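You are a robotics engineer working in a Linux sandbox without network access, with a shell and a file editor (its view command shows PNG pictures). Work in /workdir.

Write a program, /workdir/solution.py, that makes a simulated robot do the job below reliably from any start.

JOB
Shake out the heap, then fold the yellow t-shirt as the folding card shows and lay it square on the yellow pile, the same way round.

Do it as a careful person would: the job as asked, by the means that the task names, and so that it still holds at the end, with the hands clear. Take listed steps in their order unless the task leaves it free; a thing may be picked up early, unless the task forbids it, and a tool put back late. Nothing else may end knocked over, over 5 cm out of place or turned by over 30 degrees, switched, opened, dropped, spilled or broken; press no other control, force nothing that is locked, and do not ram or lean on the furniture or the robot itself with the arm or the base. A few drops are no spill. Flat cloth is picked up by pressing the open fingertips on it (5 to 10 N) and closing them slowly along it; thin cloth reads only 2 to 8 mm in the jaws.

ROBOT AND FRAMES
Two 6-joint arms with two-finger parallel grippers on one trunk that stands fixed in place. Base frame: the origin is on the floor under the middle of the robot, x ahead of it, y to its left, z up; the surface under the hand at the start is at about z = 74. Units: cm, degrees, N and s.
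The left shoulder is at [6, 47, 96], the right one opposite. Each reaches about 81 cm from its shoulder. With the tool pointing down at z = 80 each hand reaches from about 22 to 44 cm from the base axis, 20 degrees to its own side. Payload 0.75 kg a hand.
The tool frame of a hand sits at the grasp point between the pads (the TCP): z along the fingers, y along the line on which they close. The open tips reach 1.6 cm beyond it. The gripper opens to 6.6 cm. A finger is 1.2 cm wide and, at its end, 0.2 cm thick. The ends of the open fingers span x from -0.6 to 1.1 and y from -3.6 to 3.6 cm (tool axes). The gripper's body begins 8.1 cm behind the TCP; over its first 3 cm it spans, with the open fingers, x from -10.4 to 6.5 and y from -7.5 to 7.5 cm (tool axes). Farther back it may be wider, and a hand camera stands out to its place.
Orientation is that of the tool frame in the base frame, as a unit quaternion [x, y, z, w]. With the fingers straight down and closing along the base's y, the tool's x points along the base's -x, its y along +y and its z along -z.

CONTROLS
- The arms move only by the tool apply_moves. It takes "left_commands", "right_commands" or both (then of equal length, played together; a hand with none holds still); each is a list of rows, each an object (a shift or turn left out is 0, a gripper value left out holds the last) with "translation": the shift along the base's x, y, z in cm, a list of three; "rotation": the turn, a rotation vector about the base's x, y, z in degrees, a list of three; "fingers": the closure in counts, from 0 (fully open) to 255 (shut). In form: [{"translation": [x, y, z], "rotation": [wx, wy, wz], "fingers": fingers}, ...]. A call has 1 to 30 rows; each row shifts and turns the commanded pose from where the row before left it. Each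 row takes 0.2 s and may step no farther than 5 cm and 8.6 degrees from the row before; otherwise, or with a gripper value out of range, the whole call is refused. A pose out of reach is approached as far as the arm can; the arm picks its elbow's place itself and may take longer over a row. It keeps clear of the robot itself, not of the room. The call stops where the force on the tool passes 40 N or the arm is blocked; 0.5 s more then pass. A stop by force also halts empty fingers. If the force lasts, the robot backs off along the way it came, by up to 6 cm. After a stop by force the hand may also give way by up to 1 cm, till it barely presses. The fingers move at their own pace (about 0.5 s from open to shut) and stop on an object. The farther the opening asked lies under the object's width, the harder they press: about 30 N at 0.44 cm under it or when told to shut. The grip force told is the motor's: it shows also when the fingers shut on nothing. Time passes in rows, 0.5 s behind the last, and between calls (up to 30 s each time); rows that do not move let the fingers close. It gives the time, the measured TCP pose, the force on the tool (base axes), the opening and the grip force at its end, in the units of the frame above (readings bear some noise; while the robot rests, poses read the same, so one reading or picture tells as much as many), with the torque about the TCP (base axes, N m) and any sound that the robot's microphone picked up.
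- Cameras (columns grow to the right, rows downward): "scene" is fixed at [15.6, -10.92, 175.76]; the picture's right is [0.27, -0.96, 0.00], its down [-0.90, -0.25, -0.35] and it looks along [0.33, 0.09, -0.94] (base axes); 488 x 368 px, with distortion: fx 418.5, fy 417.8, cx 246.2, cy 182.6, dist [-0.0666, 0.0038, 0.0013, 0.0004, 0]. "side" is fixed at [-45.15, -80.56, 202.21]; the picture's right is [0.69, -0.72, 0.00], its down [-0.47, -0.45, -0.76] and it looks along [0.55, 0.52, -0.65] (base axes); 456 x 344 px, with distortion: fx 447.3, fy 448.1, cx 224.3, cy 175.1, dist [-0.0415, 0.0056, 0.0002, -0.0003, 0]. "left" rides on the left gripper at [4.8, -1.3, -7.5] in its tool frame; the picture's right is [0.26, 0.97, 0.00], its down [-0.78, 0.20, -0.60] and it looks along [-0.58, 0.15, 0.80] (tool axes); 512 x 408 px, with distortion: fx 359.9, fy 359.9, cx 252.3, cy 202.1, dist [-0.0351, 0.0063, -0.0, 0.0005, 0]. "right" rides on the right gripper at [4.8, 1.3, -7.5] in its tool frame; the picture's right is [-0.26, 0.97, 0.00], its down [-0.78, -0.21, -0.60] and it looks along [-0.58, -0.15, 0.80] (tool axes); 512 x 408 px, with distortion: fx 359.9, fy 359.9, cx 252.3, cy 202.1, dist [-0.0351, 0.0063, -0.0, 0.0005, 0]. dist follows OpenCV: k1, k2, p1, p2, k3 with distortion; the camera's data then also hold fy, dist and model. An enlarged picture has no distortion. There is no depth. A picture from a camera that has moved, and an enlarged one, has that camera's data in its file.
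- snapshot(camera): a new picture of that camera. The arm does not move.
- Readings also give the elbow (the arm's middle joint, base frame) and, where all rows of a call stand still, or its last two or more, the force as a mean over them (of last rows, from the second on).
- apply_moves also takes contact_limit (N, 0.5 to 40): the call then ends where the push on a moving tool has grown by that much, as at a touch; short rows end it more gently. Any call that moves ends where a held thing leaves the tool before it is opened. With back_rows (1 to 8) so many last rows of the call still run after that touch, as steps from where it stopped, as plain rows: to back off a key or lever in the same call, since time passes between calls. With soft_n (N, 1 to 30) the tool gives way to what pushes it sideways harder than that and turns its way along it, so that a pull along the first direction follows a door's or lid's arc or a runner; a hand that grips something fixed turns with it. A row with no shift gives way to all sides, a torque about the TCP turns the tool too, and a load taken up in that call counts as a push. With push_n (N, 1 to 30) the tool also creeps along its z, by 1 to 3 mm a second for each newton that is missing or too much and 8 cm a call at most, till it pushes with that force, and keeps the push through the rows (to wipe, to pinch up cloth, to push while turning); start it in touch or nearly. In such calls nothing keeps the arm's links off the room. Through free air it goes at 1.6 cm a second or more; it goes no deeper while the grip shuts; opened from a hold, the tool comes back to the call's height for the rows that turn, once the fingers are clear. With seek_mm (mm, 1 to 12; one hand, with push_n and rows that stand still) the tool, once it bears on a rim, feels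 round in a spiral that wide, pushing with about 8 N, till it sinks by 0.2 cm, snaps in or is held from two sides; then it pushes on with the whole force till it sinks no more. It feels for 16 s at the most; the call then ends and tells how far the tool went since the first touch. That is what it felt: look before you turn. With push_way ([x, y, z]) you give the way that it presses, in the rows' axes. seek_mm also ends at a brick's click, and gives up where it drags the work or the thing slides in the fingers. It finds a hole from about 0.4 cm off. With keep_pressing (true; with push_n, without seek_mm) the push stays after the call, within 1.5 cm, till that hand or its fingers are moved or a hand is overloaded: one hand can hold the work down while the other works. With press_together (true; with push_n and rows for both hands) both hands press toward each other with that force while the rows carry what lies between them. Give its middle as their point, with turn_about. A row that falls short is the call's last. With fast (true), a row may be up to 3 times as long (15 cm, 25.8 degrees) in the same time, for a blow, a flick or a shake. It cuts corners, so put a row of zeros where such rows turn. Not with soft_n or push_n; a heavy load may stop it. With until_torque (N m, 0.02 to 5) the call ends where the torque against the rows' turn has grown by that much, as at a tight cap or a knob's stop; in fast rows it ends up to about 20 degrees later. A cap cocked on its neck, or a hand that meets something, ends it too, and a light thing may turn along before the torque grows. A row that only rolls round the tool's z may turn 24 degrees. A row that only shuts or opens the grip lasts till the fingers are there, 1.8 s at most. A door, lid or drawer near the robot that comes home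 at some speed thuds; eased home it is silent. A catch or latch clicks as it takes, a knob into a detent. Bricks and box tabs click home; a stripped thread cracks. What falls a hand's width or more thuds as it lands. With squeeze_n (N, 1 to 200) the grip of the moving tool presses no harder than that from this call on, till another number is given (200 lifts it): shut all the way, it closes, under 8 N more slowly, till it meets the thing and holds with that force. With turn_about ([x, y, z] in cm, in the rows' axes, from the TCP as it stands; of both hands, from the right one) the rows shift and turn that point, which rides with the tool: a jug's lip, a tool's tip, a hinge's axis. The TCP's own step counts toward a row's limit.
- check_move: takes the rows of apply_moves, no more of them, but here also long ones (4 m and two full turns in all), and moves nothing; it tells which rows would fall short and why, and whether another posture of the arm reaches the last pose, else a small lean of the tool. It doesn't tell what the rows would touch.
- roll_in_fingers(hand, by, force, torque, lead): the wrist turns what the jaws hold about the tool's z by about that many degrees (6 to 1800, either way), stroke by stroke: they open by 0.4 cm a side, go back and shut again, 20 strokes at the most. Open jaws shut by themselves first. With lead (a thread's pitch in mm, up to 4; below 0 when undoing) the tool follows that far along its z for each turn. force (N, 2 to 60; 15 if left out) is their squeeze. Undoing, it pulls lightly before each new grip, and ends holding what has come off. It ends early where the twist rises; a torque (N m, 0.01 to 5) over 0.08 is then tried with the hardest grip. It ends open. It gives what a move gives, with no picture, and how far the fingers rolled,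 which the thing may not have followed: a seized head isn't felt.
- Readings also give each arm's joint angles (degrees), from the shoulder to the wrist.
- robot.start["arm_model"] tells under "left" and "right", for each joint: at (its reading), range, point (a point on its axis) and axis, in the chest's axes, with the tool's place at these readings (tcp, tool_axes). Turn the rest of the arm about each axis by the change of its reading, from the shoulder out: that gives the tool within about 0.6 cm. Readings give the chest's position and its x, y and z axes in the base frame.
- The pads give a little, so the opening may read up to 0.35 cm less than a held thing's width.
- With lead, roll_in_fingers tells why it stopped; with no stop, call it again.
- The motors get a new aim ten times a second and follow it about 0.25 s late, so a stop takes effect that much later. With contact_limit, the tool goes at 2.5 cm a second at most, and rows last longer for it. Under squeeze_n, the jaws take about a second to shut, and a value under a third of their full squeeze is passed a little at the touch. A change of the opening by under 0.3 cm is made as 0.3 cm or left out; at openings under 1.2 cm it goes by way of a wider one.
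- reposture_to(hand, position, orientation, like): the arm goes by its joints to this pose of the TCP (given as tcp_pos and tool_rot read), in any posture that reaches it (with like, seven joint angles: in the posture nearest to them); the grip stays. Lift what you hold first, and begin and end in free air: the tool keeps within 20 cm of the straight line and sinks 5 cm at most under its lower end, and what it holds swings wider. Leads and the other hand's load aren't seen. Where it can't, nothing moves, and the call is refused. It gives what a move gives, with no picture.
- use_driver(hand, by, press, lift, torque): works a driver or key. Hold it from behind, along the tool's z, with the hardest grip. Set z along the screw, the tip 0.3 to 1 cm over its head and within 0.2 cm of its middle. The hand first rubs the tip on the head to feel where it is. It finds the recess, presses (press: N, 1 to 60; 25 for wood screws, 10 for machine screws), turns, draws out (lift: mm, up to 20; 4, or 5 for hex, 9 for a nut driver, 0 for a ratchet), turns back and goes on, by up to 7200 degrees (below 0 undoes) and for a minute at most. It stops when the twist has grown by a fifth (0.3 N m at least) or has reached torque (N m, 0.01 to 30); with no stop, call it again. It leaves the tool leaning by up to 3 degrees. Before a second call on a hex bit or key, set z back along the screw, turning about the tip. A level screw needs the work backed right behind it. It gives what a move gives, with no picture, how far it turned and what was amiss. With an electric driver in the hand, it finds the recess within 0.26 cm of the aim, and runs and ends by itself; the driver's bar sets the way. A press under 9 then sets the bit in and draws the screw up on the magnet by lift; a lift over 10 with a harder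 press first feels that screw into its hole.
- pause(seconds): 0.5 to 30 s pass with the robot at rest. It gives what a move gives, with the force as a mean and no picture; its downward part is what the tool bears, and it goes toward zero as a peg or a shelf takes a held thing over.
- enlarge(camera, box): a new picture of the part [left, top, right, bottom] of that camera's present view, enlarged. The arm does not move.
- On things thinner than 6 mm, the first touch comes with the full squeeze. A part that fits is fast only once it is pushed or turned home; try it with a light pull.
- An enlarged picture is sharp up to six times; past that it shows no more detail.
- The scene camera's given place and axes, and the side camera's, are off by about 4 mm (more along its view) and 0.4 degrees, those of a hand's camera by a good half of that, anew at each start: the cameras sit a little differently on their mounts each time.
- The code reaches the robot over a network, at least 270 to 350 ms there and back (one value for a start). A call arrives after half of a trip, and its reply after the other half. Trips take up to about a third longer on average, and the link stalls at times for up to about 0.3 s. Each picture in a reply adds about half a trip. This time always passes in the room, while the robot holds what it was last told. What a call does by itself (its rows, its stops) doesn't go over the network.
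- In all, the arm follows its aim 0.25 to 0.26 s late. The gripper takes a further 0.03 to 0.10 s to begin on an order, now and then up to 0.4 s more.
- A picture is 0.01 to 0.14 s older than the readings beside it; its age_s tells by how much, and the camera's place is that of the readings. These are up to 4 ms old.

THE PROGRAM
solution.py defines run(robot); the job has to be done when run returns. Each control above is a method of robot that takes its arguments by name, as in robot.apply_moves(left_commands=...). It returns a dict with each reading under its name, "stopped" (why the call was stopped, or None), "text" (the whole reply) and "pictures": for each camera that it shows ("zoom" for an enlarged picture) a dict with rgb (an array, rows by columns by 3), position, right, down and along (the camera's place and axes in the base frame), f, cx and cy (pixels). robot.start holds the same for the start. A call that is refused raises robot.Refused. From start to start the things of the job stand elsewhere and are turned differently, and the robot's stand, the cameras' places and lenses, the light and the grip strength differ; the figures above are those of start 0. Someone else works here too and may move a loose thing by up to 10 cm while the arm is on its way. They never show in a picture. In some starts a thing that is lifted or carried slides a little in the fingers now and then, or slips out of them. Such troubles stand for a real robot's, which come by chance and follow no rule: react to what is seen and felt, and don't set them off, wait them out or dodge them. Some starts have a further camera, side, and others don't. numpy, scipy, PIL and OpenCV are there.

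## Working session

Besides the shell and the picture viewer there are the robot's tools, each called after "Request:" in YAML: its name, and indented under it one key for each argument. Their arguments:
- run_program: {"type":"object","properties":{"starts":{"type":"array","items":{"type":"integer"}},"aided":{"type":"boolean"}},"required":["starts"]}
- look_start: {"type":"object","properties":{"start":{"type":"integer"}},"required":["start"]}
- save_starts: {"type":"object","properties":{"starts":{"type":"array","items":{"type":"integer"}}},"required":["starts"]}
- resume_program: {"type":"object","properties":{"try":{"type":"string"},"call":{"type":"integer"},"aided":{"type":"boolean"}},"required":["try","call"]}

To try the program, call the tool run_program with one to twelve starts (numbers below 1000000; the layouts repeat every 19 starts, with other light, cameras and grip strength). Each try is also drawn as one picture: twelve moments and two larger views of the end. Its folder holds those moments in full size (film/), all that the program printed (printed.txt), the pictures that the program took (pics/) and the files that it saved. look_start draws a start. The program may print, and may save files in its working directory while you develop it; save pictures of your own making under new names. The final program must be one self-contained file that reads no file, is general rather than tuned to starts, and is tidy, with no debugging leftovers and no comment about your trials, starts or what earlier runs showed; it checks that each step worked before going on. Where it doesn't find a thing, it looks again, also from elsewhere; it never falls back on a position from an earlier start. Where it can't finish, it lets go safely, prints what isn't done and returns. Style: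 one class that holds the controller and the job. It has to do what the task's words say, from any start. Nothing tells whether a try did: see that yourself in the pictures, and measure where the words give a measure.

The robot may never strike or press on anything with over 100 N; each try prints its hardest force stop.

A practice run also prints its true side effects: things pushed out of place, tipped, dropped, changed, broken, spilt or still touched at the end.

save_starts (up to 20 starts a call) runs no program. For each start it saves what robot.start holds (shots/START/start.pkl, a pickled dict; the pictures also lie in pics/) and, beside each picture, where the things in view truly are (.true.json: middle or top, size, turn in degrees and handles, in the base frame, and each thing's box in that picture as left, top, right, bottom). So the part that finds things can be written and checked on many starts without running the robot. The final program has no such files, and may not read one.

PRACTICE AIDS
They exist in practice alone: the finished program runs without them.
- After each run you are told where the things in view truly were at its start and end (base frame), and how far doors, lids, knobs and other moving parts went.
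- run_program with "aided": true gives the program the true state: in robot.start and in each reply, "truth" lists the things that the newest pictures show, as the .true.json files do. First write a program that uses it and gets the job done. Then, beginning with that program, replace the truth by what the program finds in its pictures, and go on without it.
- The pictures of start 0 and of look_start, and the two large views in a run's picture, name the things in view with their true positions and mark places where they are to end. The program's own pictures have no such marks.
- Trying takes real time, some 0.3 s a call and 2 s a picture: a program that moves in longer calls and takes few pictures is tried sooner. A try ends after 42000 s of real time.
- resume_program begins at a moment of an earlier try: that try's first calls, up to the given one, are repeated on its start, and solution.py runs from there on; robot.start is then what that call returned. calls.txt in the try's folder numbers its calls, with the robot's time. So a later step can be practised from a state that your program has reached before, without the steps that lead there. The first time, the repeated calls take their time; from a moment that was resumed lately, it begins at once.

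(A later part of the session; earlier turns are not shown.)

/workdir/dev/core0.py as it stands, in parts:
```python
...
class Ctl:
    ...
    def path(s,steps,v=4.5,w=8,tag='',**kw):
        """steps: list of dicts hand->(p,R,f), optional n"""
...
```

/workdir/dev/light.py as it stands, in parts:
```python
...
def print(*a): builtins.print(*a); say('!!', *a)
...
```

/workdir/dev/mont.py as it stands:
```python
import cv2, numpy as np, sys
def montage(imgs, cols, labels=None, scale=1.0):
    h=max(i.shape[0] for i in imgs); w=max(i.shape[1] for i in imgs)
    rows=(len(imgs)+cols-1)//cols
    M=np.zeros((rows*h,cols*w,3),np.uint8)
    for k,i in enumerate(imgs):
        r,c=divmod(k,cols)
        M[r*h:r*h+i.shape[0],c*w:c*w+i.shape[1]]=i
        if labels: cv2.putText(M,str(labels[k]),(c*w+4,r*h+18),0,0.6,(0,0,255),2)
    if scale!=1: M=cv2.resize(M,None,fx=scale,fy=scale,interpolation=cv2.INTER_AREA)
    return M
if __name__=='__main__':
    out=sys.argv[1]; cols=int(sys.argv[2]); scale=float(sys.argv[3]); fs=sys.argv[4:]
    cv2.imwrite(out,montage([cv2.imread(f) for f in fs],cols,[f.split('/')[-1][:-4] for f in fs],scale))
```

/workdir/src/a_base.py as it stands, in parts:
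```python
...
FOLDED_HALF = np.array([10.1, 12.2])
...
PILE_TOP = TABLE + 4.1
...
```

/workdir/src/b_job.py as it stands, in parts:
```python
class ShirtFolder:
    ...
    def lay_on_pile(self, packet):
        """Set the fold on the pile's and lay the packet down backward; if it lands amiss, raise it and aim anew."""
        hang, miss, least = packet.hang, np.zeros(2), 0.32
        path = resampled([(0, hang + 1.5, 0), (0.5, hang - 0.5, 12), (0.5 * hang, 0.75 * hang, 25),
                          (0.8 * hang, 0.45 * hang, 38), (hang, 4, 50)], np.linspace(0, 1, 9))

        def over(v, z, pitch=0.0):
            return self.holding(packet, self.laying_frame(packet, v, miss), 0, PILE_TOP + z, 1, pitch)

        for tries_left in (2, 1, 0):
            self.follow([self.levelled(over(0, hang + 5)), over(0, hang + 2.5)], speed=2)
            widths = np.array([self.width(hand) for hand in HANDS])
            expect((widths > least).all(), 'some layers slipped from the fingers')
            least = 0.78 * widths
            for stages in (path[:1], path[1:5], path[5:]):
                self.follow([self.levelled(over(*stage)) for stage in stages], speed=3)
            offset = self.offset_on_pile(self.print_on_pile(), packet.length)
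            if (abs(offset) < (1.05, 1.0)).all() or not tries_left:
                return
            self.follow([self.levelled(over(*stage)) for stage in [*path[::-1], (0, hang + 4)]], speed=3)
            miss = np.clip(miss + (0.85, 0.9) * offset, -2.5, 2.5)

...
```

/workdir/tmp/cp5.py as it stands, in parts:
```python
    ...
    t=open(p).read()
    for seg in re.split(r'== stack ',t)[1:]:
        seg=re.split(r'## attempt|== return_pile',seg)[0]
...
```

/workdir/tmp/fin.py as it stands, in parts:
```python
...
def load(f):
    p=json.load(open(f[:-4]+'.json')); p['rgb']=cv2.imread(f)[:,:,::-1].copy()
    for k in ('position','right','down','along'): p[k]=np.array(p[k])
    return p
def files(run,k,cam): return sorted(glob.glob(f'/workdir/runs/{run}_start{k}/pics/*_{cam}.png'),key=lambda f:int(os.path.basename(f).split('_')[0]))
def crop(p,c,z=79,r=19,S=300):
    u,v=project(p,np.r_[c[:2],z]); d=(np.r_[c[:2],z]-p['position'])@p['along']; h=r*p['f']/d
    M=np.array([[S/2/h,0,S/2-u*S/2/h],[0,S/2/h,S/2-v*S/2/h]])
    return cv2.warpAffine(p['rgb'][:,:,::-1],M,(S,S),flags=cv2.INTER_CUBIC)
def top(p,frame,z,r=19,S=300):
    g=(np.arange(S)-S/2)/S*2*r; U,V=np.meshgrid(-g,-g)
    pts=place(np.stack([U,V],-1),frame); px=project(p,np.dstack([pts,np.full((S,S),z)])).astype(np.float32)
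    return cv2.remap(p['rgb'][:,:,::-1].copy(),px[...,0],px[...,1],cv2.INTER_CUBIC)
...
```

Request:
run_program:
  starts: [312,313,314,315,316,317,318,319,320,321,322,323]

```text
start 312: the program ran to its end; ended at 536 s after 252 calls; force stops 0; side effects: none; picture: runs/059_start312/film.png
truly, at the start (base frame, cm): yellow t-shirt middle [35.3, -5.7, 77.5], its own corners (two of the hem, then the upper outer ends) [[36.0, -12.1, 74.1], [32.9, -5.9, 74.1], [39.3, 4.2, 74.1], [39.7, -4.4, 74.1]], the middle of its top edge [37.8, -4.8, 81.6], 17% lying open; folded yellow t-shirt middle [44.0, 32.8, 77.1], turned -76.0 degrees; folded yellow t-shirt middle [45.1, 34.1, 75.0], turned -79.0 degrees; azurite box middle [37.7, -47.6, 75.7], turned -83.0 degrees; malachite box middle [28.5, -47.6, 75.7], turned -96.0 degrees
truly, at the end (base frame, cm): yellow t-shirt middle [42.1, 33.9, 79.6], its own corners (two of the hem, then the upper outer ends) [[50.0, 41.3, 79.0], [55.8, 28.2, 79.4], [42.1, 37.5, 78.6], [45.1, 30.5, 79.7]], the middle of its top edge [54.1, 35.2, 78.4], 28% lying open; amethyst box middle [28.5, -57.8, 75.7], turned -85.0 degrees; brown carton left bottom flap middle [30.0, -73.5, 74.8], turned to 0.0 degrees (shut 90.0, open 0.0); brown carton front bottom flap middle [29.6, -77.0, 74.2], turned to 0.0 degrees (shut 90.0, open 0.0); malachite box middle [28.5, -47.6, 75.7], turned -96.0 degrees; pyrite box middle [37.7, -57.8, 75.7], turned -93.0 degrees; brown carton left wall middle [38.0, -73.5, 74.8], turned to 2.0 degrees (shut 90.0, open 0.0); brown carton middle [38.0, -77.0, 74.2], turned -90.0 degrees; azurite box middle [37.7, -47.6, 75.7], turned -83.0 degrees; brown carton back bottom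 flap middle [29.6, -91.0, 75.1], turned to 0.0 degrees (shut 90.0, open 0.0); brown carton left top flap middle [46.0, -73.5, 74.8], turned to 0.0 degrees (shut 90.0, open 0.0); brown carton front top flap middle [46.4, -77.0, 74.2], turned to 0.0 degrees (shut 90.0, open 0.0); brown carton back wall middle [38.0, -91.0, 75.1], turned to 178.0 degrees (shut 90.0, open 0.0)
truly, parts that move: brown carton left bottom flap turns from 90 (shut) to 0 (open) degrees: 0 at the start, 0 to 0 on the way, 0 at the end; brown carton front bottom flap turns from 90 (shut) to 0 (open) degrees: 0 at the start, 0 to 0 on the way, 0 at the end; brown carton left wall turns from 90 (shut) to 0 (open) degrees: 2 at the start, 2 to 2 on the way, 2 at the end; brown carton back bottom flap turns from 90 (shut) to 0 (open) degrees: 0 at the start, 0 to 0 on the way, 0 at the end; brown carton back wall turns from 90 (shut) to 0 (open) degrees: 178 at the start, 178 to 178 on the way, 178 at the end; brown carton left top flap turns from 90 (shut) to 0 (open) degrees: 0 at the start, 0 to 0 on the way, 0 at the end; brown carton front top flap turns from 90 (shut) to 0 (open) degrees: 0 at the start, 0 to 0 on the way, 0 at the end
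A step went wrong: the shirt stays rumpled.

start 313: the program ran to its end; ended at 422 s after 209 calls; force stops 0; side effects: none; picture: runs/059_start313/film.png
truly, at the start (base frame, cm): yellow t-shirt middle [48.5, -10.9, 77.5], its own corners (two of the hem, then the upper outer ends) [[50.7, -17.0, 74.1], [46.2, -11.7, 74.1], [50.0, -0.4, 74.1], [52.5, -8.7, 74.1]], the middle of its top edge [50.7, -9.4, 81.6], 17% lying open; folded yellow t-shirt middle [50.2, 18.8, 77.1], turned -83.0 degrees; folded yellow t-shirt middle [51.4, 19.7, 75.0], turned -86.0 degrees
truly, at the end (base frame, cm): yellow t-shirt middle [47.7, 19.5, 79.5], its own corners (two of the hem, then the upper outer ends) [[56.8, 25.1, 79.7], [58.5, 12.2, 79.3], [48.5, 21.0, 78.6], [46.7, 16.3, 80.0]], the middle of its top edge [59.1, 20.3, 78.5], 28% lying open; amethyst box middle [38.5, -67.8, 75.7], turned -85.0 degrees; malachite box middle [38.5, -57.6, 75.7], turned -96.0 degrees; brown carton left bottom flap middle [40.0, -83.5, 74.8], turned to 0.0 degrees (shut 90.0, open 0.0); pyrite box middle [47.7, -67.8, 75.7], turned -93.0 degrees; azurite box middle [47.7, -57.6, 75.7], turned -83.0 degrees; brown carton front bottom flap middle [39.7, -87.0, 74.2], turned to 0.0 degrees (shut 90.0, open 0.0); brown carton left wall middle [48.0, -83.5, 74.8], turned to 2.0 degrees (shut 90.0, open 0.0)
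truly, parts that move: brown carton left bottom flap turns from 90 (shut) to 0 (open) degrees: 0 at the start, 0 to 0 on the way, 0 at the end; brown carton front bottom flap turns from 90 (shut) to 0 (open) degrees: 0 at the start, 0 to 0 on the way, 0 at the end; brown carton left wall turns from 90 (shut) to 0 (open) degrees: 2 at the start, 2 to 2 on the way, 2 at the end; brown carton left top flap turns from 90 (shut) to 0 (open) degrees: 0 at the start, 0 to 0 on the way, 0 at the end

start 314: the program ran to its end; ended at 730 s after 317 calls; force stops 0; side effects: none; picture: runs/059_start314/film.png
truly, at the start (base frame, cm): yellow t-shirt middle [38.4, -1.9, 77.5], its own corners (two of the hem, then the upper outer ends) [[41.9, -7.4, 74.1], [36.3, -3.2, 74.1], [37.5, 8.7, 74.1], [41.8, 1.2, 74.1]], the middle of its top edge [40.3, 0.1, 81.6], 17% lying open; folded yellow t-shirt middle [46.0, 30.7, 77.1], turned -66.0 degrees; folded yellow t-shirt middle [46.7, 31.5, 75.0], turned -68.0 degrees; azurite box middle [37.7, -47.6, 75.7], turned -83.0 degrees; malachite box middle [28.5, -47.6, 75.7], turned -96.0 degrees; folding card middle [77.6, 14.0, 88.5], turned -84.0 degrees; label feeder middle [53.6, -53.0, 77.7], turned -90.0 degrees
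truly, at the end (base frame, cm): yellow t-shirt middle [44.6, 31.0, 79.5], its own corners (two of the hem, then the upper outer ends) [[51.9, 35.7, 78.7], [58.0, 28.5, 79.4], [45.5, 33.7, 79.0], [46.2, 26.5, 80.7]], the middle of its top edge [54.7, 34.8, 78.8], 26% lying open; amethyst box middle [28.5, -57.8, 75.7], turned -85.0 degrees; brown carton left bottom flap middle [30.0, -73.5, 74.8], turned to 0.0 degrees (shut 90.0, open 0.0); brown carton front bottom flap middle [29.6, -77.0, 74.2], turned to 0.0 degrees (shut 90.0, open 0.0); pyrite box middle [37.7, -57.8, 75.7], turned -93.0 degrees; malachite box middle [28.5, -47.6, 75.7], turned -96.0 degrees; brown carton left wall middle [38.0, -73.5, 74.8], turned to 2.0 degrees (shut 90.0, open 0.0); brown carton middle [38.0, -77.0, 74.2], turned -90.0 degrees; azurite box middle [37.7, -47.6, 75.7], turned -83.0 degrees; brown carton back bottom flap middle [29.6, -91.0, 75.1], turned to 0.0 degrees (shut 90.0, open 0.0); brown carton left top flap middle [46.0, -73.5, 74.8], turned to 0.0 degrees (shut 90.0, open 0.0); brown carton front top flap middle [46.4, -77.0, 74.2], turned to 0.0 degrees (shut 90.0, open 0.0); brown carton back wall middle [38.0, -91.0, 75.1], turned to 178.0 degrees (shut 90.0, open 0.0)
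truly, parts that move: brown carton left bottom flap turns from 90 (shut) to 0 (open) degrees: 0 at the start, 0 to 0 on the way, 0 at the end; brown carton front bottom flap turns from 90 (shut) to 0 (open) degrees: 0 at the start, 0 to 0 on the way, 0 at the end; brown carton left wall turns from 90 (shut) to 0 (open) degrees: 2 at the start, 2 to 2 on the way, 2 at the end; brown carton back bottom flap turns from 90 (shut) to 0 (open) degrees: 0 at the start, 0 to 0 on the way, 0 at the end; brown carton left top flap turns from 90 (shut) to 0 (open) degrees: 0 at the start, 0 to 0 on the way, 0 at the end; brown carton back wall turns from 90 (shut) to 0 (open) degrees: 178 at the start, 178 to 178 on the way, 178 at the end; brown carton front top flap turns from 90 (shut) to 0 (open) degrees: 0 at the start, 0 to 0 on the way, 0 at the end
A step went wrong: the hem did not fold to the right size.

start 315: the program ran to its end; ended at 770 s after 367 calls; force stops 0; side effects: none; picture: runs/059_start315/film.png
truly, at the start (base frame, cm): yellow t-shirt middle [46.3, -10.3, 77.5], its own corners (two of the hem, then the upper outer ends) [[48.3, -16.4, 74.1], [44.0, -11.0, 74.1], [48.2, 0.2, 74.1], [50.4, -8.1, 74.1]], the middle of its top edge [48.6, -8.8, 81.6], 17% lying open; folded yellow t-shirt middle [44.8, 21.5, 77.1], turned -81.0 degrees; folded yellow t-shirt middle [46.0, 22.7, 75.0], turned -84.0 degrees; folding card middle [76.3, 7.4, 88.5], turned -69.0 degrees
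truly, at the end (base frame, cm): yellow t-shirt middle [43.0, 23.5, 79.6], its own corners (two of the hem, then the upper outer ends) [[51.7, 28.8, 78.7], [54.9, 25.1, 79.5], [42.1, 25.8, 79.3], [44.7, 18.7, 80.3]], the middle of its top edge [52.8, 26.2, 80.4], 25% lying open; malachite box middle [33.5, -62.6, 75.7], turned -96.0 degrees; amethyst box middle [33.5, -72.8, 75.7], turned -85.0 degrees; azurite box middle [42.7, -62.6, 75.7], turned -83.0 degrees; pyrite box middle [42.7, -72.8, 75.7], turned -93.0 degrees; brown carton left bottom flap middle [35.0, -88.5, 74.8], turned to 0.0 degrees (shut 90.0, open 0.0); brown carton front bottom flap middle [34.7, -92.0, 74.2], turned to 0.0 degrees (shut 90.0, open 0.0); brown carton left wall middle [43.0, -88.5, 74.8], turned to 2.0 degrees (shut 90.0, open 0.0)
truly, parts that move: brown carton left bottom flap turns from 90 (shut) to 0 (open) degrees: 0 at the start, 0 to 0 on the way, 0 at the end; brown carton left wall turns from 90 (shut) to 0 (open) degrees: 2 at the start, 2 to 2 on the way, 2 at the end; brown carton front bottom flap turns from 90 (shut) to 0 (open) degrees: 0 at the start, 0 to 0 on the way, 0 at the end
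A step went wrong: the shirt does not lie smooth and face up on the pile.

start 316: the program ran to its end; ended at 393 s after 187 calls; force stops 0; side effects: none; picture: runs/059_start316/film.png
truly, at the start (base frame, cm): yellow t-shirt middle [43.2, 12.0, 77.5], its own corners (two of the hem, then the upper outer ends) [[46.9, 6.6, 74.1], [41.2, 10.6, 74.1], [42.0, 22.5, 74.1], [46.5, 15.2, 74.1]], the middle of its top edge [45.0, 14.0, 81.6], 17% lying open; folded yellow t-shirt middle [39.4, 39.2, 77.1], turned -90.0 degrees; folded yellow t-shirt middle [40.3, 39.5, 75.0], turned -93.0 degrees; folding card middle [70.9, 28.2, 88.5], turned -97.0 degrees
truly, at the end (base frame, cm): yellow t-shirt middle [35.0, 41.5, 80.1], its own corners (two of the hem, then the upper outer ends) [[43.9, 43.4, 78.3], [24.5, 43.3, 78.4], [39.1, 28.5, 77.8], [36.3, 39.8, 79.2]], the middle of its top edge [47.6, 41.6, 78.3], 26% lying open; brown carton left bottom flap middle [30.0, -63.5, 74.8], turned to 0.0 degrees (shut 90.0, open 0.0); brown carton front bottom flap middle [29.6, -67.0, 74.2], turned to 0.0 degrees (shut 90.0, open 0.0); brown carton back bottom flap middle [29.6, -81.0, 75.1], turned to 0.0 degrees (shut 90.0, open 0.0); brown carton left wall middle [38.0, -63.5, 74.8], turned to 2.0 degrees (shut 90.0, open 0.0); brown carton middle [38.0, -67.0, 74.2], turned -90.0 degrees; amethyst box middle [28.5, -47.8, 75.7], turned -85.0 degrees; brown carton back wall middle [38.0, -81.0, 75.1], turned to 178.0 degrees (shut 90.0, open 0.0); pyrite box middle [37.7, -47.8, 75.7], turned -93.0 degrees; brown carton left top flap middle [46.0, -63.5, 74.8], turned to 0.0 degrees (shut 90.0, open 0.0); folded yellow t-shirt middle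 [38.2, 40.1, 77.1], turned -81.0 degrees; brown carton front top flap middle [46.4, -67.0, 74.2], turned to 0.0 degrees (shut 90.0, open 0.0); folded yellow t-shirt middle [39.5, 40.5, 75.0], turned -84.0 degrees; brown carton back top flap middle [46.4, -81.0, 75.1], turned to 0.0 degrees (shut 90.0, open 0.0); malachite box middle [28.5, -37.6, 75.7], turned -96.0 degrees
truly, parts that move: brown carton left bottom flap turns from 90 (shut) to 0 (open) degrees: 0 at the start, 0 to 0 on the way, 0 at the end; brown carton front bottom flap turns from 90 (shut) to 0 (open) degrees: 0 at the start, 0 to 0 on the way, 0 at the end; brown carton back bottom flap turns from 90 (shut) to 0 (open) degrees: 0 at the start, 0 to 0 on the way, 0 at the end; brown carton left wall turns from 90 (shut) to 0 (open) degrees: 2 at the start, 2 to 2 on the way, 2 at the end; brown carton back wall turns from 90 (shut) to 0 (open) degrees: 178 at the start, 178 to 178 on the way, 178 at the end; brown carton left top flap turns from 90 (shut) to 0 (open) degrees: 0 at the start, 0 to 0 on the way, 0 at the end; brown carton front top flap turns from 90 (shut) to 0 (open) degrees: 0 at the start, 0 to 0 on the way, 0 at the end; brown carton back top flap turns from 90 (shut) to 0 (open) degrees: 0 at the start, 0 to 0 on the way, 0 at the end

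start 317: the program ran to its end; ended at 37 s after 22 calls; force stops 0; side effects: none; picture: runs/059_start317/film.png
truly, at the start (base frame, cm): yellow t-shirt middle [54.0, 15.1, 77.5], its own corners (two of the hem, then the upper outer ends) [[59.5, 11.6, 74.1], [52.7, 13.0, 74.1], [48.7, 24.3, 74.1], [55.8, 19.3, 74.1]], the middle of its top edge [54.9, 17.6, 81.6], 17% lying open; folded yellow t-shirt middle [37.8, 33.4, 77.1], turned -35.0 degrees; folded yellow t-shirt middle [37.7, 35.1, 75.0], turned -38.0 degrees; folding card middle [65.2, 48.2, 88.5], turned -33.0 degrees
truly, at the end (base frame, cm): yellow t-shirt middle [54.0, 15.1, 77.5], its own corners (two of the hem, then the upper outer ends) [[59.5, 11.6, 74.1], [52.7, 13.0, 74.1], [48.7, 24.3, 74.1], [55.8, 19.3, 74.1]], the middle of its top edge [54.9, 17.6, 81.6], 17% lying open; folded yellow t-shirt middle [37.8, 33.4, 77.1], turned -35.0 degrees; folded yellow t-shirt middle [37.7, 35.1, 75.0], turned -38.0 degrees
A step went wrong: the table does not lie in reach of both hands.
A step went wrong: the table does not lie in reach of both hands.
Not done: the shirt does not lie neatly folded on its pile.

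start 318: the program ran to its end; ended at 1494 s after 636 calls; force stops 0; side effects: club pile was pushed out of place; picture: runs/059_start318/film.png
truly, at the start (base frame, cm): yellow t-shirt middle [48.4, -2.7, 77.5], its own corners (two of the hem, then the upper outer ends) [[52.3, -7.9, 74.1], [46.4, -4.1, 74.1], [46.8, 7.8, 74.1], [51.5, 0.6, 74.1]], the middle of its top edge [50.1, -0.6, 81.6], 17% lying open; folded yellow t-shirt middle [46.1, 20.3, 77.1], turned -83.0 degrees; folded yellow t-shirt middle [47.3, 21.4, 75.0], turned -85.0 degrees; malachite box middle [38.5, -57.6, 75.7], turned -96.0 degrees
truly, at the end (base frame, cm): yellow t-shirt middle [45.2, -19.1, 74.6], its own corners (two of the hem, then the upper outer ends) [[59.9, 6.9, 74.6], [40.8, 4.6, 75.5], [37.6, -33.8, 74.6], [68.6, -31.6, 74.7]], the middle of its top edge [41.5, -40.4, 74.2], 75% lying open; folded yellow t-shirt middle [39.4, 23.1, 77.1], turned -90.0 degrees; folded yellow t-shirt middle [40.7, 23.1, 75.0], turned -91.0 degrees; malachite box middle [38.5, -57.6, 75.7], turned -96.0 degrees; azurite box middle [47.7, -57.6, 75.7], turned -83.0 degrees; amethyst box middle [38.5, -67.8, 75.7], turned -85.0 degrees; pyrite box middle [47.7, -67.8, 75.7], turned -93.0 degrees; label feeder middle [63.6, -63.0, 77.7], turned -90.0 degrees; folding card middle [80.5, -6.9, 88.5], turned -71.0 degrees
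truly, parts that move: brown carton left bottom flap turns from 90 (shut) to 0 (open) degrees: 0 at the start, 0 to 0 on the way, 0 at the end; brown carton front bottom flap turns from 90 (shut) to 0 (open) degrees: 0 at the start, 0 to 0 on the way, 0 at the end; brown carton left wall turns from 90 (shut) to 0 (open) degrees: 2 at the start, 2 to 2 on the way, 2 at the end; brown carton left top flap turns from 90 (shut) to 0 (open) degrees: 0 at the start, 0 to 0 on the way, 0 at the end
A step went wrong: the shirt does not lie square on the pile.
A step went wrong: the shirt does not lie square on the pile.
A step went wrong: the shirt does not lie square on the pile.
A step went wrong: the shirt slipped from the fingers.
CUT OFF by the real-time guard.

start 319: the program ran to its end; ended at 676 s after 313 calls; force stops 0; side effects: none; picture: runs/059_start319/film.png
truly, at the start (base frame, cm): yellow t-shirt middle [42.9, -1.2, 77.5], its own corners (two of the hem, then the upper outer ends) [[46.5, -6.6, 74.1], [40.9, -2.5, 74.1], [41.9, 9.4, 74.1], [46.2, 2.0, 74.1]], the middle of its top edge [44.8, 0.8, 81.6], 17% lying open; folded yellow t-shirt middle [38.8, 27.7, 77.1], turned -84.0 degrees; folded yellow t-shirt middle [40.0, 28.6, 75.0], turned -87.0 degrees
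truly, at the end (base frame, cm): yellow t-shirt middle [37.7, 28.4, 79.6], its own corners (two of the hem, then the upper outer ends) [[46.5, 34.0, 78.9], [50.7, 23.8, 79.2], [41.9, 25.5, 79.9], [38.7, 26.7, 80.4]], the middle of its top edge [49.1, 31.3, 78.8], 26% lying open; amethyst box middle [28.5, -57.8, 75.7], turned -85.0 degrees; brown carton left bottom flap middle [30.0, -73.5, 74.8], turned to 0.0 degrees (shut 90.0, open 0.0); brown carton front bottom flap middle [29.6, -77.0, 74.2], turned to 0.0 degrees (shut 90.0, open 0.0); pyrite box middle [37.7, -57.8, 75.7], turned -93.0 degrees; brown carton left wall middle [38.0, -73.5, 74.8], turned to 2.0 degrees (shut 90.0, open 0.0); malachite box middle [28.5, -47.6, 75.7], turned -96.0 degrees; brown carton middle [38.0, -77.0, 74.2], turned -90.0 degrees; azurite box middle [37.7, -47.6, 75.7], turned -83.0 degrees; brown carton back bottom flap middle [29.6, -91.0, 75.1], turned to 0.0 degrees (shut 90.0, open 0.0); brown carton left top flap middle [46.0, -73.5, 74.8], turned to 0.0 degrees (shut 90.0, open 0.0); brown carton front top flap middle [46.4, -77.0, 74.2], turned to 0.0 degrees (shut 90.0, open 0.0); brown carton back wall middle [38.0, -91.0, 75.1], turned to 178.0 degrees (shut 90.0, open 0.0)
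truly, parts that move: brown carton left bottom flap turns from 90 (shut) to 0 (open) degrees: 0 at the start, 0 to 0 on the way, 0 at the end; brown carton left wall turns from 90 (shut) to 0 (open) degrees: 2 at the start, 2 to 2 on the way, 2 at the end; brown carton left top flap turns from 90 (shut) to 0 (open) degrees: 0 at the start, 0 to 0 on the way, 0 at the end; brown carton front top flap turns from 90 (shut) to 0 (open) degrees: 0 at the start, 0 to 0 on the way, 0 at the end; brown carton front bottom flap turns from 90 (shut) to 0 (open) degrees: 0 at the start, 0 to 0 on the way, 0 at the end; brown carton back bottom flap turns from 90 (shut) to 0 (open) degrees: 0 at the start, 0 to 0 on the way, 0 at the end; brown carton back wall turns from 90 (shut) to 0 (open) degrees: 178 at the start, 178 to 178 on the way, 178 at the end
A step went wrong: some layers slipped from the fingers.

start 320: the program ran to its end; ended at 447 s after 215 calls; force stops 0; side effects: none; picture: runs/059_start320/film.png
truly, at the start (base frame, cm): yellow t-shirt middle [49.2, 9.1, 77.5], its own corners (two of the hem, then the upper outer ends) [[53.4, 4.1, 74.1], [47.3, 7.5, 74.1], [46.9, 19.4, 74.1], [52.1, 12.6, 74.1]], the middle of its top edge [50.8, 11.3, 81.6], 17% lying open; folded yellow t-shirt middle [44.1, 31.8, 77.1], turned -83.0 degrees; malachite box middle [33.5, -42.6, 75.7], turned -96.0 degrees; azurite box middle [42.7, -42.6, 75.7], turned -83.0 degrees; folded yellow t-shirt middle [45.3, 32.7, 75.0], turned -86.0 degrees
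truly, at the end (base frame, cm): yellow t-shirt middle [41.7, 31.2, 79.8], its own corners (two of the hem, then the upper outer ends) [[46.3, 32.2, 79.0], [55.4, 25.1, 79.3], [42.7, 30.9, 78.7], [41.7, 27.7, 80.9]], the middle of its top edge [52.8, 33.7, 78.4], 26% lying open; brown carton left bottom flap middle [35.0, -68.5, 74.8], turned to 0.0 degrees (shut 90.0, open 0.0); amethyst box middle [33.5, -52.8, 75.7], turned -85.0 degrees; brown carton front bottom flap middle [34.6, -72.0, 74.2], turned to 0.0 degrees (shut 90.0, open 0.0); brown carton left wall middle [43.0, -68.5, 74.8], turned to 2.0 degrees (shut 90.0, open 0.0); pyrite box middle [42.7, -52.8, 75.7], turned -93.0 degrees; malachite box middle [33.5, -42.6, 75.7], turned -96.0 degrees; brown carton middle [43.0, -72.0, 74.2], turned -90.0 degrees; brown carton back bottom flap middle [34.6, -86.0, 75.1], turned to 0.0 degrees (shut 90.0, open 0.0); azurite box middle [42.7, -42.6, 75.7], turned -83.0 degrees; brown carton left top flap middle [51.0, -68.5, 74.8], turned to 0.0 degrees (shut 90.0, open 0.0); brown carton back wall middle [43.0, -86.0, 75.1], turned to 178.0 degrees (shut 90.0, open 0.0)
truly, parts that move: brown carton left wall turns from 90 (shut) to 0 (open) degrees: 2 at the start, 2 to 2 on the way, 2 at the end; brown carton back wall turns from 90 (shut) to 0 (open) degrees: 178 at the start, 178 to 178 on the way, 178 at the end; brown carton left top flap turns from 90 (shut) to 0 (open) degrees: 0 at the start, 0 to 0 on the way, 0 at the end; brown carton left bottom flap turns from 90 (shut) to 0 (open) degrees: 0 at the start, 0 to 0 on the way, 0 at the end; brown carton front bottom flap turns from 90 (shut) to 0 (open) degrees: 0 at the start, 0 to 0 on the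 way, 0 at the end; brown carton back bottom flap turns from 90 (shut) to 0 (open) degrees: 0 at the start, 0 to 0 on the way, 0 at the end

start 321: the program ran to its end; ended at 696 s after 317 calls; force stops 0; side effects: none; picture: runs/059_start321/film.png
truly, at the start (base frame, cm): yellow t-shirt middle [39.3, -3.4, 77.5], its own corners (two of the hem, then the upper outer ends) [[41.0, -9.7, 74.1], [36.9, -4.0, 74.1], [41.8, 6.9, 74.1], [43.5, -1.5, 74.1]], the middle of its top edge [41.7, -2.1, 81.6], 17% lying open; folded yellow t-shirt middle [38.4, 34.9, 77.1], turned -100.0 degrees; folded yellow t-shirt middle [39.4, 34.5, 75.0], turned -103.0 degrees; folding card middle [69.3, 21.8, 88.5], turned -77.0 degrees; malachite box middle [28.5, -47.6, 75.7], turned -96.0 degrees; azurite box middle [37.7, -47.6, 75.7], turned -83.0 degrees
truly, at the end (base frame, cm): yellow t-shirt middle [36.5, 35.0, 79.7], its own corners (two of the hem, then the upper outer ends) [[45.4, 34.3, 80.0], [47.3, 25.4, 80.0], [35.8, 37.2, 78.7], [38.0, 32.4, 79.2]], the middle of its top edge [47.1, 34.7, 78.3], 25% lying open; amethyst box middle [28.5, -57.8, 75.7], turned -85.0 degrees; brown carton left bottom flap middle [30.0, -73.5, 74.8], turned to 0.0 degrees (shut 90.0, open 0.0); brown carton front bottom flap middle [29.6, -77.0, 74.2], turned to 0.0 degrees (shut 90.0, open 0.0); pyrite box middle [37.7, -57.8, 75.7], turned -93.0 degrees; malachite box middle [28.5, -47.6, 75.7], turned -96.0 degrees; brown carton left wall middle [38.0, -73.5, 74.8], turned to 2.0 degrees (shut 90.0, open 0.0); brown carton middle [38.0, -77.0, 74.2], turned -90.0 degrees; azurite box middle [37.7, -47.6, 75.7], turned -83.0 degrees; brown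 carton left top flap middle [46.0, -73.5, 74.8], turned to 0.0 degrees (shut 90.0, open 0.0); brown carton back bottom flap middle [29.7, -91.0, 75.1], turned to 0.0 degrees (shut 90.0, open 0.0); brown carton front top flap middle [46.4, -77.0, 74.2], turned to 0.0 degrees (shut 90.0, open 0.0); folded yellow t-shirt middle [37.3, 34.7, 77.1], turned -90.0 degrees; brown carton back wall middle [38.0, -91.0, 75.1], turned to 178.0 degrees (shut 90.0, open 0.0)
truly, parts that move: brown carton left bottom flap turns from 90 (shut) to 0 (open) degrees: 0 at the start, 0 to 0 on the way, 0 at the end; brown carton front bottom flap turns from 90 (shut) to 0 (open) degrees: 0 at the start, 0 to 0 on the way, 0 at the end; brown carton left wall turns from 90 (shut) to 0 (open) degrees: 2 at the start, 2 to 2 on the way, 2 at the end; brown carton left top flap turns from 90 (shut) to 0 (open) degrees: 0 at the start, 0 to 0 on the way, 0 at the end; brown carton back bottom flap turns from 90 (shut) to 0 (open) degrees: 0 at the start, 0 to 0 on the way, 0 at the end; brown carton front top flap turns from 90 (shut) to 0 (open) degrees: 0 at the start, 0 to 0 on the way, 0 at the end; brown carton back wall turns from 90 (shut) to 0 (open) degrees: 178 at the start, 178 to 178 on the way, 178 at the end
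A step went wrong: the shirt stays rumpled.
A step went wrong: the shirt stays rumpled.

start 322: the program ran to its end; ended at 1456 s after 640 calls; force stops 0; side effects: club tee is still touched; picture: runs/059_start322/film.png
truly, at the start (base frame, cm): yellow t-shirt middle [39.7, 5.2, 77.5], its own corners (two of the hem, then the upper outer ends) [[42.9, -0.4, 74.1], [37.6, 4.0, 74.1], [39.4, 15.9, 74.1], [43.2, 8.1, 74.1]], the middle of its top edge [41.7, 7.1, 81.6], 17% lying open; folded yellow t-shirt middle [47.5, 33.4, 77.1], turned -112.0 degrees; folded yellow t-shirt middle [48.5, 33.7, 75.0], turned -115.0 degrees; malachite box middle [33.5, -42.6, 75.7], turned -96.0 degrees; azurite box middle [42.7, -42.6, 75.7], turned -83.0 degrees
truly, at the end (base frame, cm): yellow t-shirt middle [40.2, 0.2, 74.5], its own corners (two of the hem, then the upper outer ends) [[60.6, 3.3, 74.2], [51.4, -18.1, 74.2], [22.9, -16.1, 69.7], [45.7, 22.9, 74.9]], the middle of its top edge [34.2, 7.0, 75.1], 67% lying open; folding card middle [77.1, 22.8, 88.5], turned -94.0 degrees; folded yellow t-shirt middle [46.2, 34.5, 75.0], turned -109.0 degrees; folded yellow t-shirt middle [44.9, 35.4, 77.1], turned -112.0 degrees
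A step went wrong: the shirt stays rumpled.
A step went wrong: the shirt does not lie square on the pile.
A step went wrong: the shirt did not come to lie open.
A step went wrong: the shirt does not lie smooth and face up on the pile.
CUT OFF by the real-time guard.

start 323: the program ran to its end; ended at 1464 s after 635 calls; force stops 1, the hardest at 42 N; side effects: club tee is still touched; picture: runs/059_start323/film.png
truly, at the start (base frame, cm): yellow t-shirt middle [40.8, -9.1, 77.5], its own corners (two of the hem, then the upper outer ends) [[42.4, -15.4, 74.1], [38.4, -9.7, 74.1], [43.3, 1.2, 74.1], [45.0, -7.3, 74.1]], the middle of its top edge [43.2, -7.9, 81.6], 17% lying open; folded yellow t-shirt middle [40.5, 24.6, 77.1], turned -85.0 degrees; folded yellow t-shirt middle [41.7, 25.4, 75.0], turned -88.0 degrees; malachite box middle [33.5, -52.6, 75.7], turned -96.0 degrees; azurite box middle [42.7, -52.6, 75.7], turned -83.0 degrees; folding card middle [73.0, 14.4, 88.5], turned -94.0 degrees
truly, at the end (base frame, cm): yellow t-shirt middle [35.2, -17.2, 74.9], its own corners (two of the hem, then the upper outer ends) [[29.5, 2.4, 74.4], [45.8, 3.0, 76.5], [34.8, -24.8, 77.6], [38.4, -27.6, 74.5]], the middle of its top edge [34.2, -38.4, 74.2], 47% lying open; folded yellow t-shirt middle [40.5, 26.6, 75.0], turned -84.0 degrees; folded yellow t-shirt middle [38.6, 26.1, 77.1], turned -81.0 degrees; folding card middle [73.0, 14.4, 88.5], turned -94.0 degrees; fossil leaflet middle [54.9, 20.5, 53.3], turned -90.0 degrees
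truly, parts that move: brown carton left bottom flap turns from 90 (shut) to 0 (open) degrees: 0 at the start, 0 to 0 on the way, 0 at the end; brown carton front bottom flap turns from 90 (shut) to 0 (open) degrees: 0 at the start, 0 to 0 on the way, 0 at the end; brown carton left wall turns from 90 (shut) to 0 (open) degrees: 2 at the start, 2 to 2 on the way, 2 at the end; brown carton left top flap turns from 90 (shut) to 0 (open) degrees: 0 at the start, 0 to 0 on the way, 0 at the end; brown carton front top flap turns from 90 (shut) to 0 (open) degrees: 0 at the start, 0 to 0 on the way, 0 at the end; brown carton back bottom flap turns from 90 (shut) to 0 (open) degrees: 0 at the start, 0 to 0 on the way, 0 at the end
A step went wrong: the shirt stays rumpled.
A step went wrong: the shirt does not lie smooth and face up on the pile.
A step went wrong: a hand did not get where it was sent.
A step went wrong: the fingers did not catch the cloth.
A step went wrong: some layers slipped from the fingers.
CUT OFF by the real-time guard.
```

```bash
cd /workdir && cat src/a_base.py src/b_job.py > solution.py && for k in 312 313 314 315 316 318 319 320 321 322 323; do echo "#### $k"; grep -E 'hem_lacks|  fold_hem|swing_round|offset_on_pile|print_on_pile|^!!|== end' runs/059_start$k/log.txt | sed -E 's/A step went wrong: //; s/^ +//; s/print_on_pile (.*) look.*/spot \1/; s/offset_on_pile/off/; s/(hem_lacks|fold_hem) ([0-9.]+).*/\1 \2/' | tr '\n' ';'; echo; done
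cat > tmp/fin2.py <<'E'
import sys; sys.path.insert(0,'/workdir/tmp')
from fin import *
END={312:(42.1,33.9),313:(47.7,19.5),314:(44.6,31),315:(43,23.5),316:(36,41),319:(37.7,28.4),320:(41.7,31.2),321:(36.5,35)}
ims=[];lab=[]
for k,c in END.items():
    for cam in ('scene','side'):
        fs=files('059',k,cam)
        if fs: ims.append(crop(load(fs[-1]),np.array(c)+(1,0),S=310)); lab.append(f'{k} {cam}')
cv2.imwrite('/workdir/tmp/b.png',montage(ims,4,lab,1))
E
timeout 30 python tmp/fin2.py
```

```text
#### 312
!! the shirt stays rumpled.;hem_lacks 1.31;fold_hem 25.44;swing_round  look 29 w [0.72, 0.66];spot [0.58, -2.49];off [0.98, 0.09] look 30 w [0.72, 0.66];spot [0.4, -1.98];off [1.09, 0.6] look 31 w [4.02, 3.18];== end look 33 wall 6380 t 534.4 pile [43.3, 32.73, 11.5];
#### 313
hem_lacks 0.0;fold_hem 25.19;swing_round  look 20 w [0.61, 0.71];spot [0.94, -1.79];off [1.43, 0.92] look 21 w [0.58, 0.75];spot [0.07, -2.47];off [0.8, 0.23] look 22 w [0.58, 0.75];spot [-0.23, -1.84];off [0.8, 0.86] look 23 w [3.98, 3.23];== end look 26 wall 5032 t 420.9 pile [49.88, 19.93, 10.0];
#### 314
hem_lacks 1.87;!! the hem did not fold to the right size.;hem_lacks 1.71;fold_hem 25.68;swing_round  look 39 w [0.7, 0.55];spot [1.35, -2.64];off [0.62, -0.18] look 40 w [0.7, 0.55];spot [1.04, -1.84];off [0.59, 0.62] look 41 w [4.02, 3.24];== end look 43 wall 8568 t 728.2 pile [46.89, 30.42, 30.0];
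#### 315
hem_lacks 1.12;fold_hem 24.94;swing_round  look 21 w [0.76, 0.7];spot [1.26, -3.22];off [0.66, -0.39] look 22 w [0.76, 0.7];spot [2.27, -0.73];off [1.12, 2.1] look 23 w [3.95, 3.19];!! the shirt does not lie smooth and face up on the pile.;hem_lacks 0.14;fold_hem 24.44;swing_round  look 44 w [0.62, 0.59];spot [0.55, -3.63];off [0.7, -0.55] look 45 w [0.62, 0.59];spot [0.79, -2.19];off [0.8, 0.89] look 46 w [4.0, 3.19];== end look 51 wall 8148 t 769.0 pile [44.58, 23.22, 14.0];
#### 316
hem_lacks 0.0;fold_hem 24.48;swing_round  look 19 w [0.59, 0.62];spot [0.57, -2.71];off [0.88, 0.35] look 20 w [0.57, 0.62];spot [0.84, -2.79];off [0.93, 0.27] look 21 w [3.97, 3.21];== end look 22 wall 4617 t 391.5 pile [38.24, 40.92, 7.5];
#### 318
hem_lacks 0.71;fold_hem 24.54;swing_round  look 20 w [0.5, 0.8];spot [0.82, -2.12];off [-0.15, 0.91] look 21 w [0.5, 0.8];spot [0.06, -0.85];off [0.25, 2.18] look 22 w [4.0, 3.2];!! the shirt does not lie square on the pile.;hem_lacks 0.0;fold_hem 25.32;swing_round  look 42 w [0.68, 0.68];spot [0.8, -1.36];off [0.36, 1.28] look 43 w [0.65, 0.68];spot [0.47, -2.81];off [-0.04, -0.17] look 44 w [0.65, 0.65];spot [-0.48, -1.89];off [0.06, 0.75] look 45 w [4.05, 3.25];!! the shirt does not lie square on the pile.;hem_lacks 0.0;fold_hem 26.01;swing_round  look 68 w [0.7, 0.45];spot [1.68, -1.52];off [0.56, 0.78] look 69 w [0.7, 0.45];spot [1.55, -1.27];off [0.56, 1.03] look 70 w [4.0, 3.15];!! the shirt does not lie square on the pile.;!! the shirt slipped from the fingers.;!! CUT OFF by the real-time guard.;== end look 90 wall 15509 t 1493.5 pile [39.5, 22.44, 0.0];
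#### 319
hem_lacks 0.0;fold_hem 24.52;swing_round  look 18 w [0.27, 0.74];!! some layers slipped from the fingers.;hem_lacks 0.0;fold_hem 25.19;swing_round  look 42 w [0.74, 0.7];spot [1.11, -1.95];off [-0.39, 0.76] look 43 w [0.74, 0.7];spot [0.96, -1.53];off [-0.18, 1.18] look 44 w [4.06, 3.24];== end look 45 wall 8332 t 674.7 pile [38.64, 28.28, 14.5];
#### 320
hem_lacks 0.0;fold_hem 25.5;swing_round  look 25 w [0.62, 0.71];spot [0.68, -2.59];off [-0.52, -0.04] look 26 w [0.62, 0.71];spot [0.49, -2.28];off [-0.53, 0.27] look 27 w [4.0, 3.19];== end look 28 wall 5603 t 446.4 pile [43.35, 31.66, 4.5];
#### 321
!! the shirt stays rumpled.;!! the shirt stays rumpled.;hem_lacks 0.0;fold_hem 24.31;swing_round  look 38 w [0.44, 0.74];spot [1.26, -2.53];off [0.36, 0.62] look 39 w [0.44, 0.74];spot [0.97, -2.1];off [0.48, 1.05] look 40 w [4.03, 3.26];== end look 41 wall 8414 t 694.5 pile [37.52, 34.68, -4.0];
#### 322
!! the shirt stays rumpled.;hem_lacks 0.0;fold_hem 23.44;swing_round  look 29 w [0.69, 0.71];spot [-0.29, -2.66];off [-0.51, 0.92] look 30 w [0.69, 0.71];spot [-0.29, -1.13];off [-0.39, 2.45] look 31 w [3.99, 3.21];!! the shirt does not lie square on the pile.;!! the shirt did not come to lie open.;hem_lacks 0.0;fold_hem 23.47;swing_round  look 77 w [0.57, 0.71];spot [0.26, -4.06];off [0.54, -0.49] look 78 w [0.55, 0.69];spot [1.42, -1.13];off [1.0, 2.43] look 79 w [4.05, 3.19];!! the shirt does not lie smooth and face up on the pile.;!! CUT OFF by the real-time guard.;== end look 90 wall 15524 t 1455.5 pile [44.12, 36.13, -20.0];
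#### 323
!! the shirt stays rumpled.;hem_lacks 0.0;fold_hem 24.97;swing_round  look 29 w [0.67, 0.63];spot [0.4, -1.94];off [-0.75, 0.87] look 30 w [0.67, 0.63];spot ;off [0.0, 0.0] look 31 w [3.96, 3.22];!! the shirt does not lie smooth and face up on the pile.;!! a hand did not get where it was sent.;!! the fingers did not catch the cloth.;hem_lacks 0.0;fold_hem 24.67;swing_round  look 73 w [0.67, 0.63];spot [0.38, -2.41];off [-1.61, 0.56] look 74 w [0.67, 0.63];!! some layers slipped from the fingers.;!! CUT OFF by the real-time guard.;== end look 88 wall 15513 t 1463.4 pile [39.55, 25.62, 8.5];
```

View /workdir/tmp/b.png

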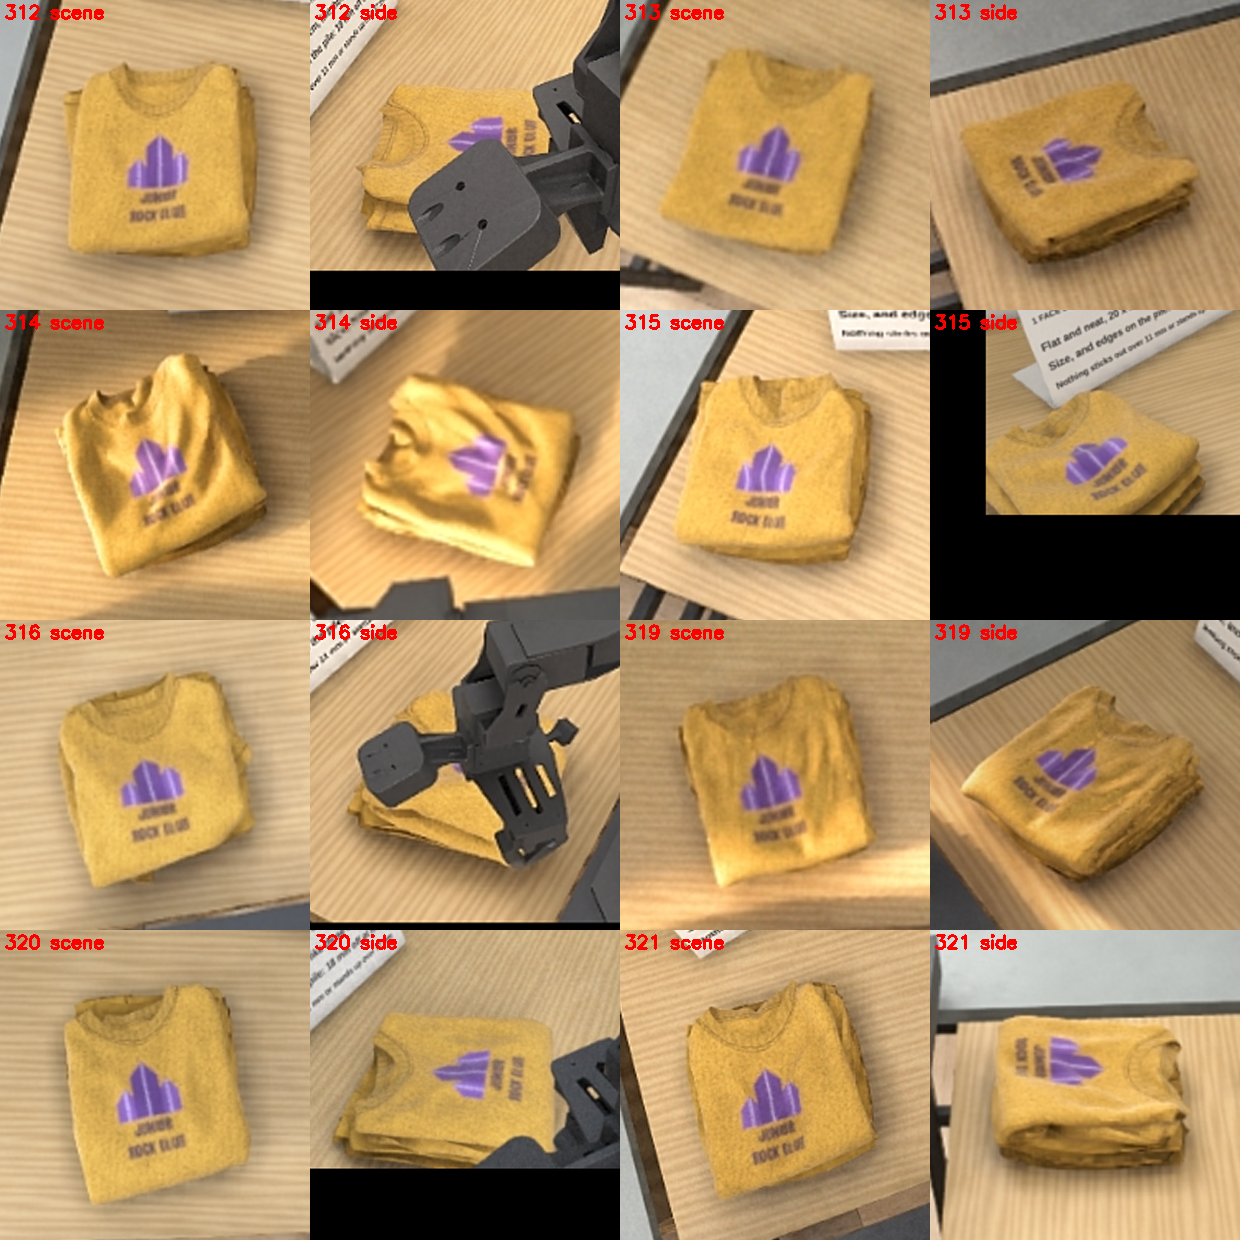

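```bash
cd /workdir && cat > tmp/rej.py <<'E'
import sys,re; sys.path.insert(0,'/workdir/tmp')
from fin import *
ims=[]
for k in (312,313,314,315,316,318,319,320,321,322,323):
    pile=None; sc=[f for f in files('059',k,'scene') if not os.path.basename(f).startswith('000_')]; L=open(f'runs/059_start{k}/log.txt').read().splitlines()
    for i,l in enumerate(L):
        if l.startswith('== stack'): pile=np.array(eval(l.split('pile ')[1]))
        m=re.search(r'offset_on_pile .* look (\d+) w \[([\d.]+)',l)
        if m and float(m[2])>3:
            n=int(m[1]); im=top(load(sc[n-1]),pile,PILE_TOP+1.6,16,256)
            for mg,c in ((0,(255,0,0)),(2.5,(0,0,255))):
                h=((FOLDED_HALF+mg)*8).astype(int); cv2.rectangle(im,tuple(128-h),tuple(128+h),c,1)
            cv2.putText(im,f"{k}:{n} {'REJ' if L[i+1].startswith('!!') else 'ok'}",(2,9),0,0.4,(255,0,0),1); ims.append(im)
cv2.imwrite('tmp/c.png',montage(ims,5,None,1)); print(len(ims))
E
timeout 30 python tmp/rej.py
```

```text
15
```

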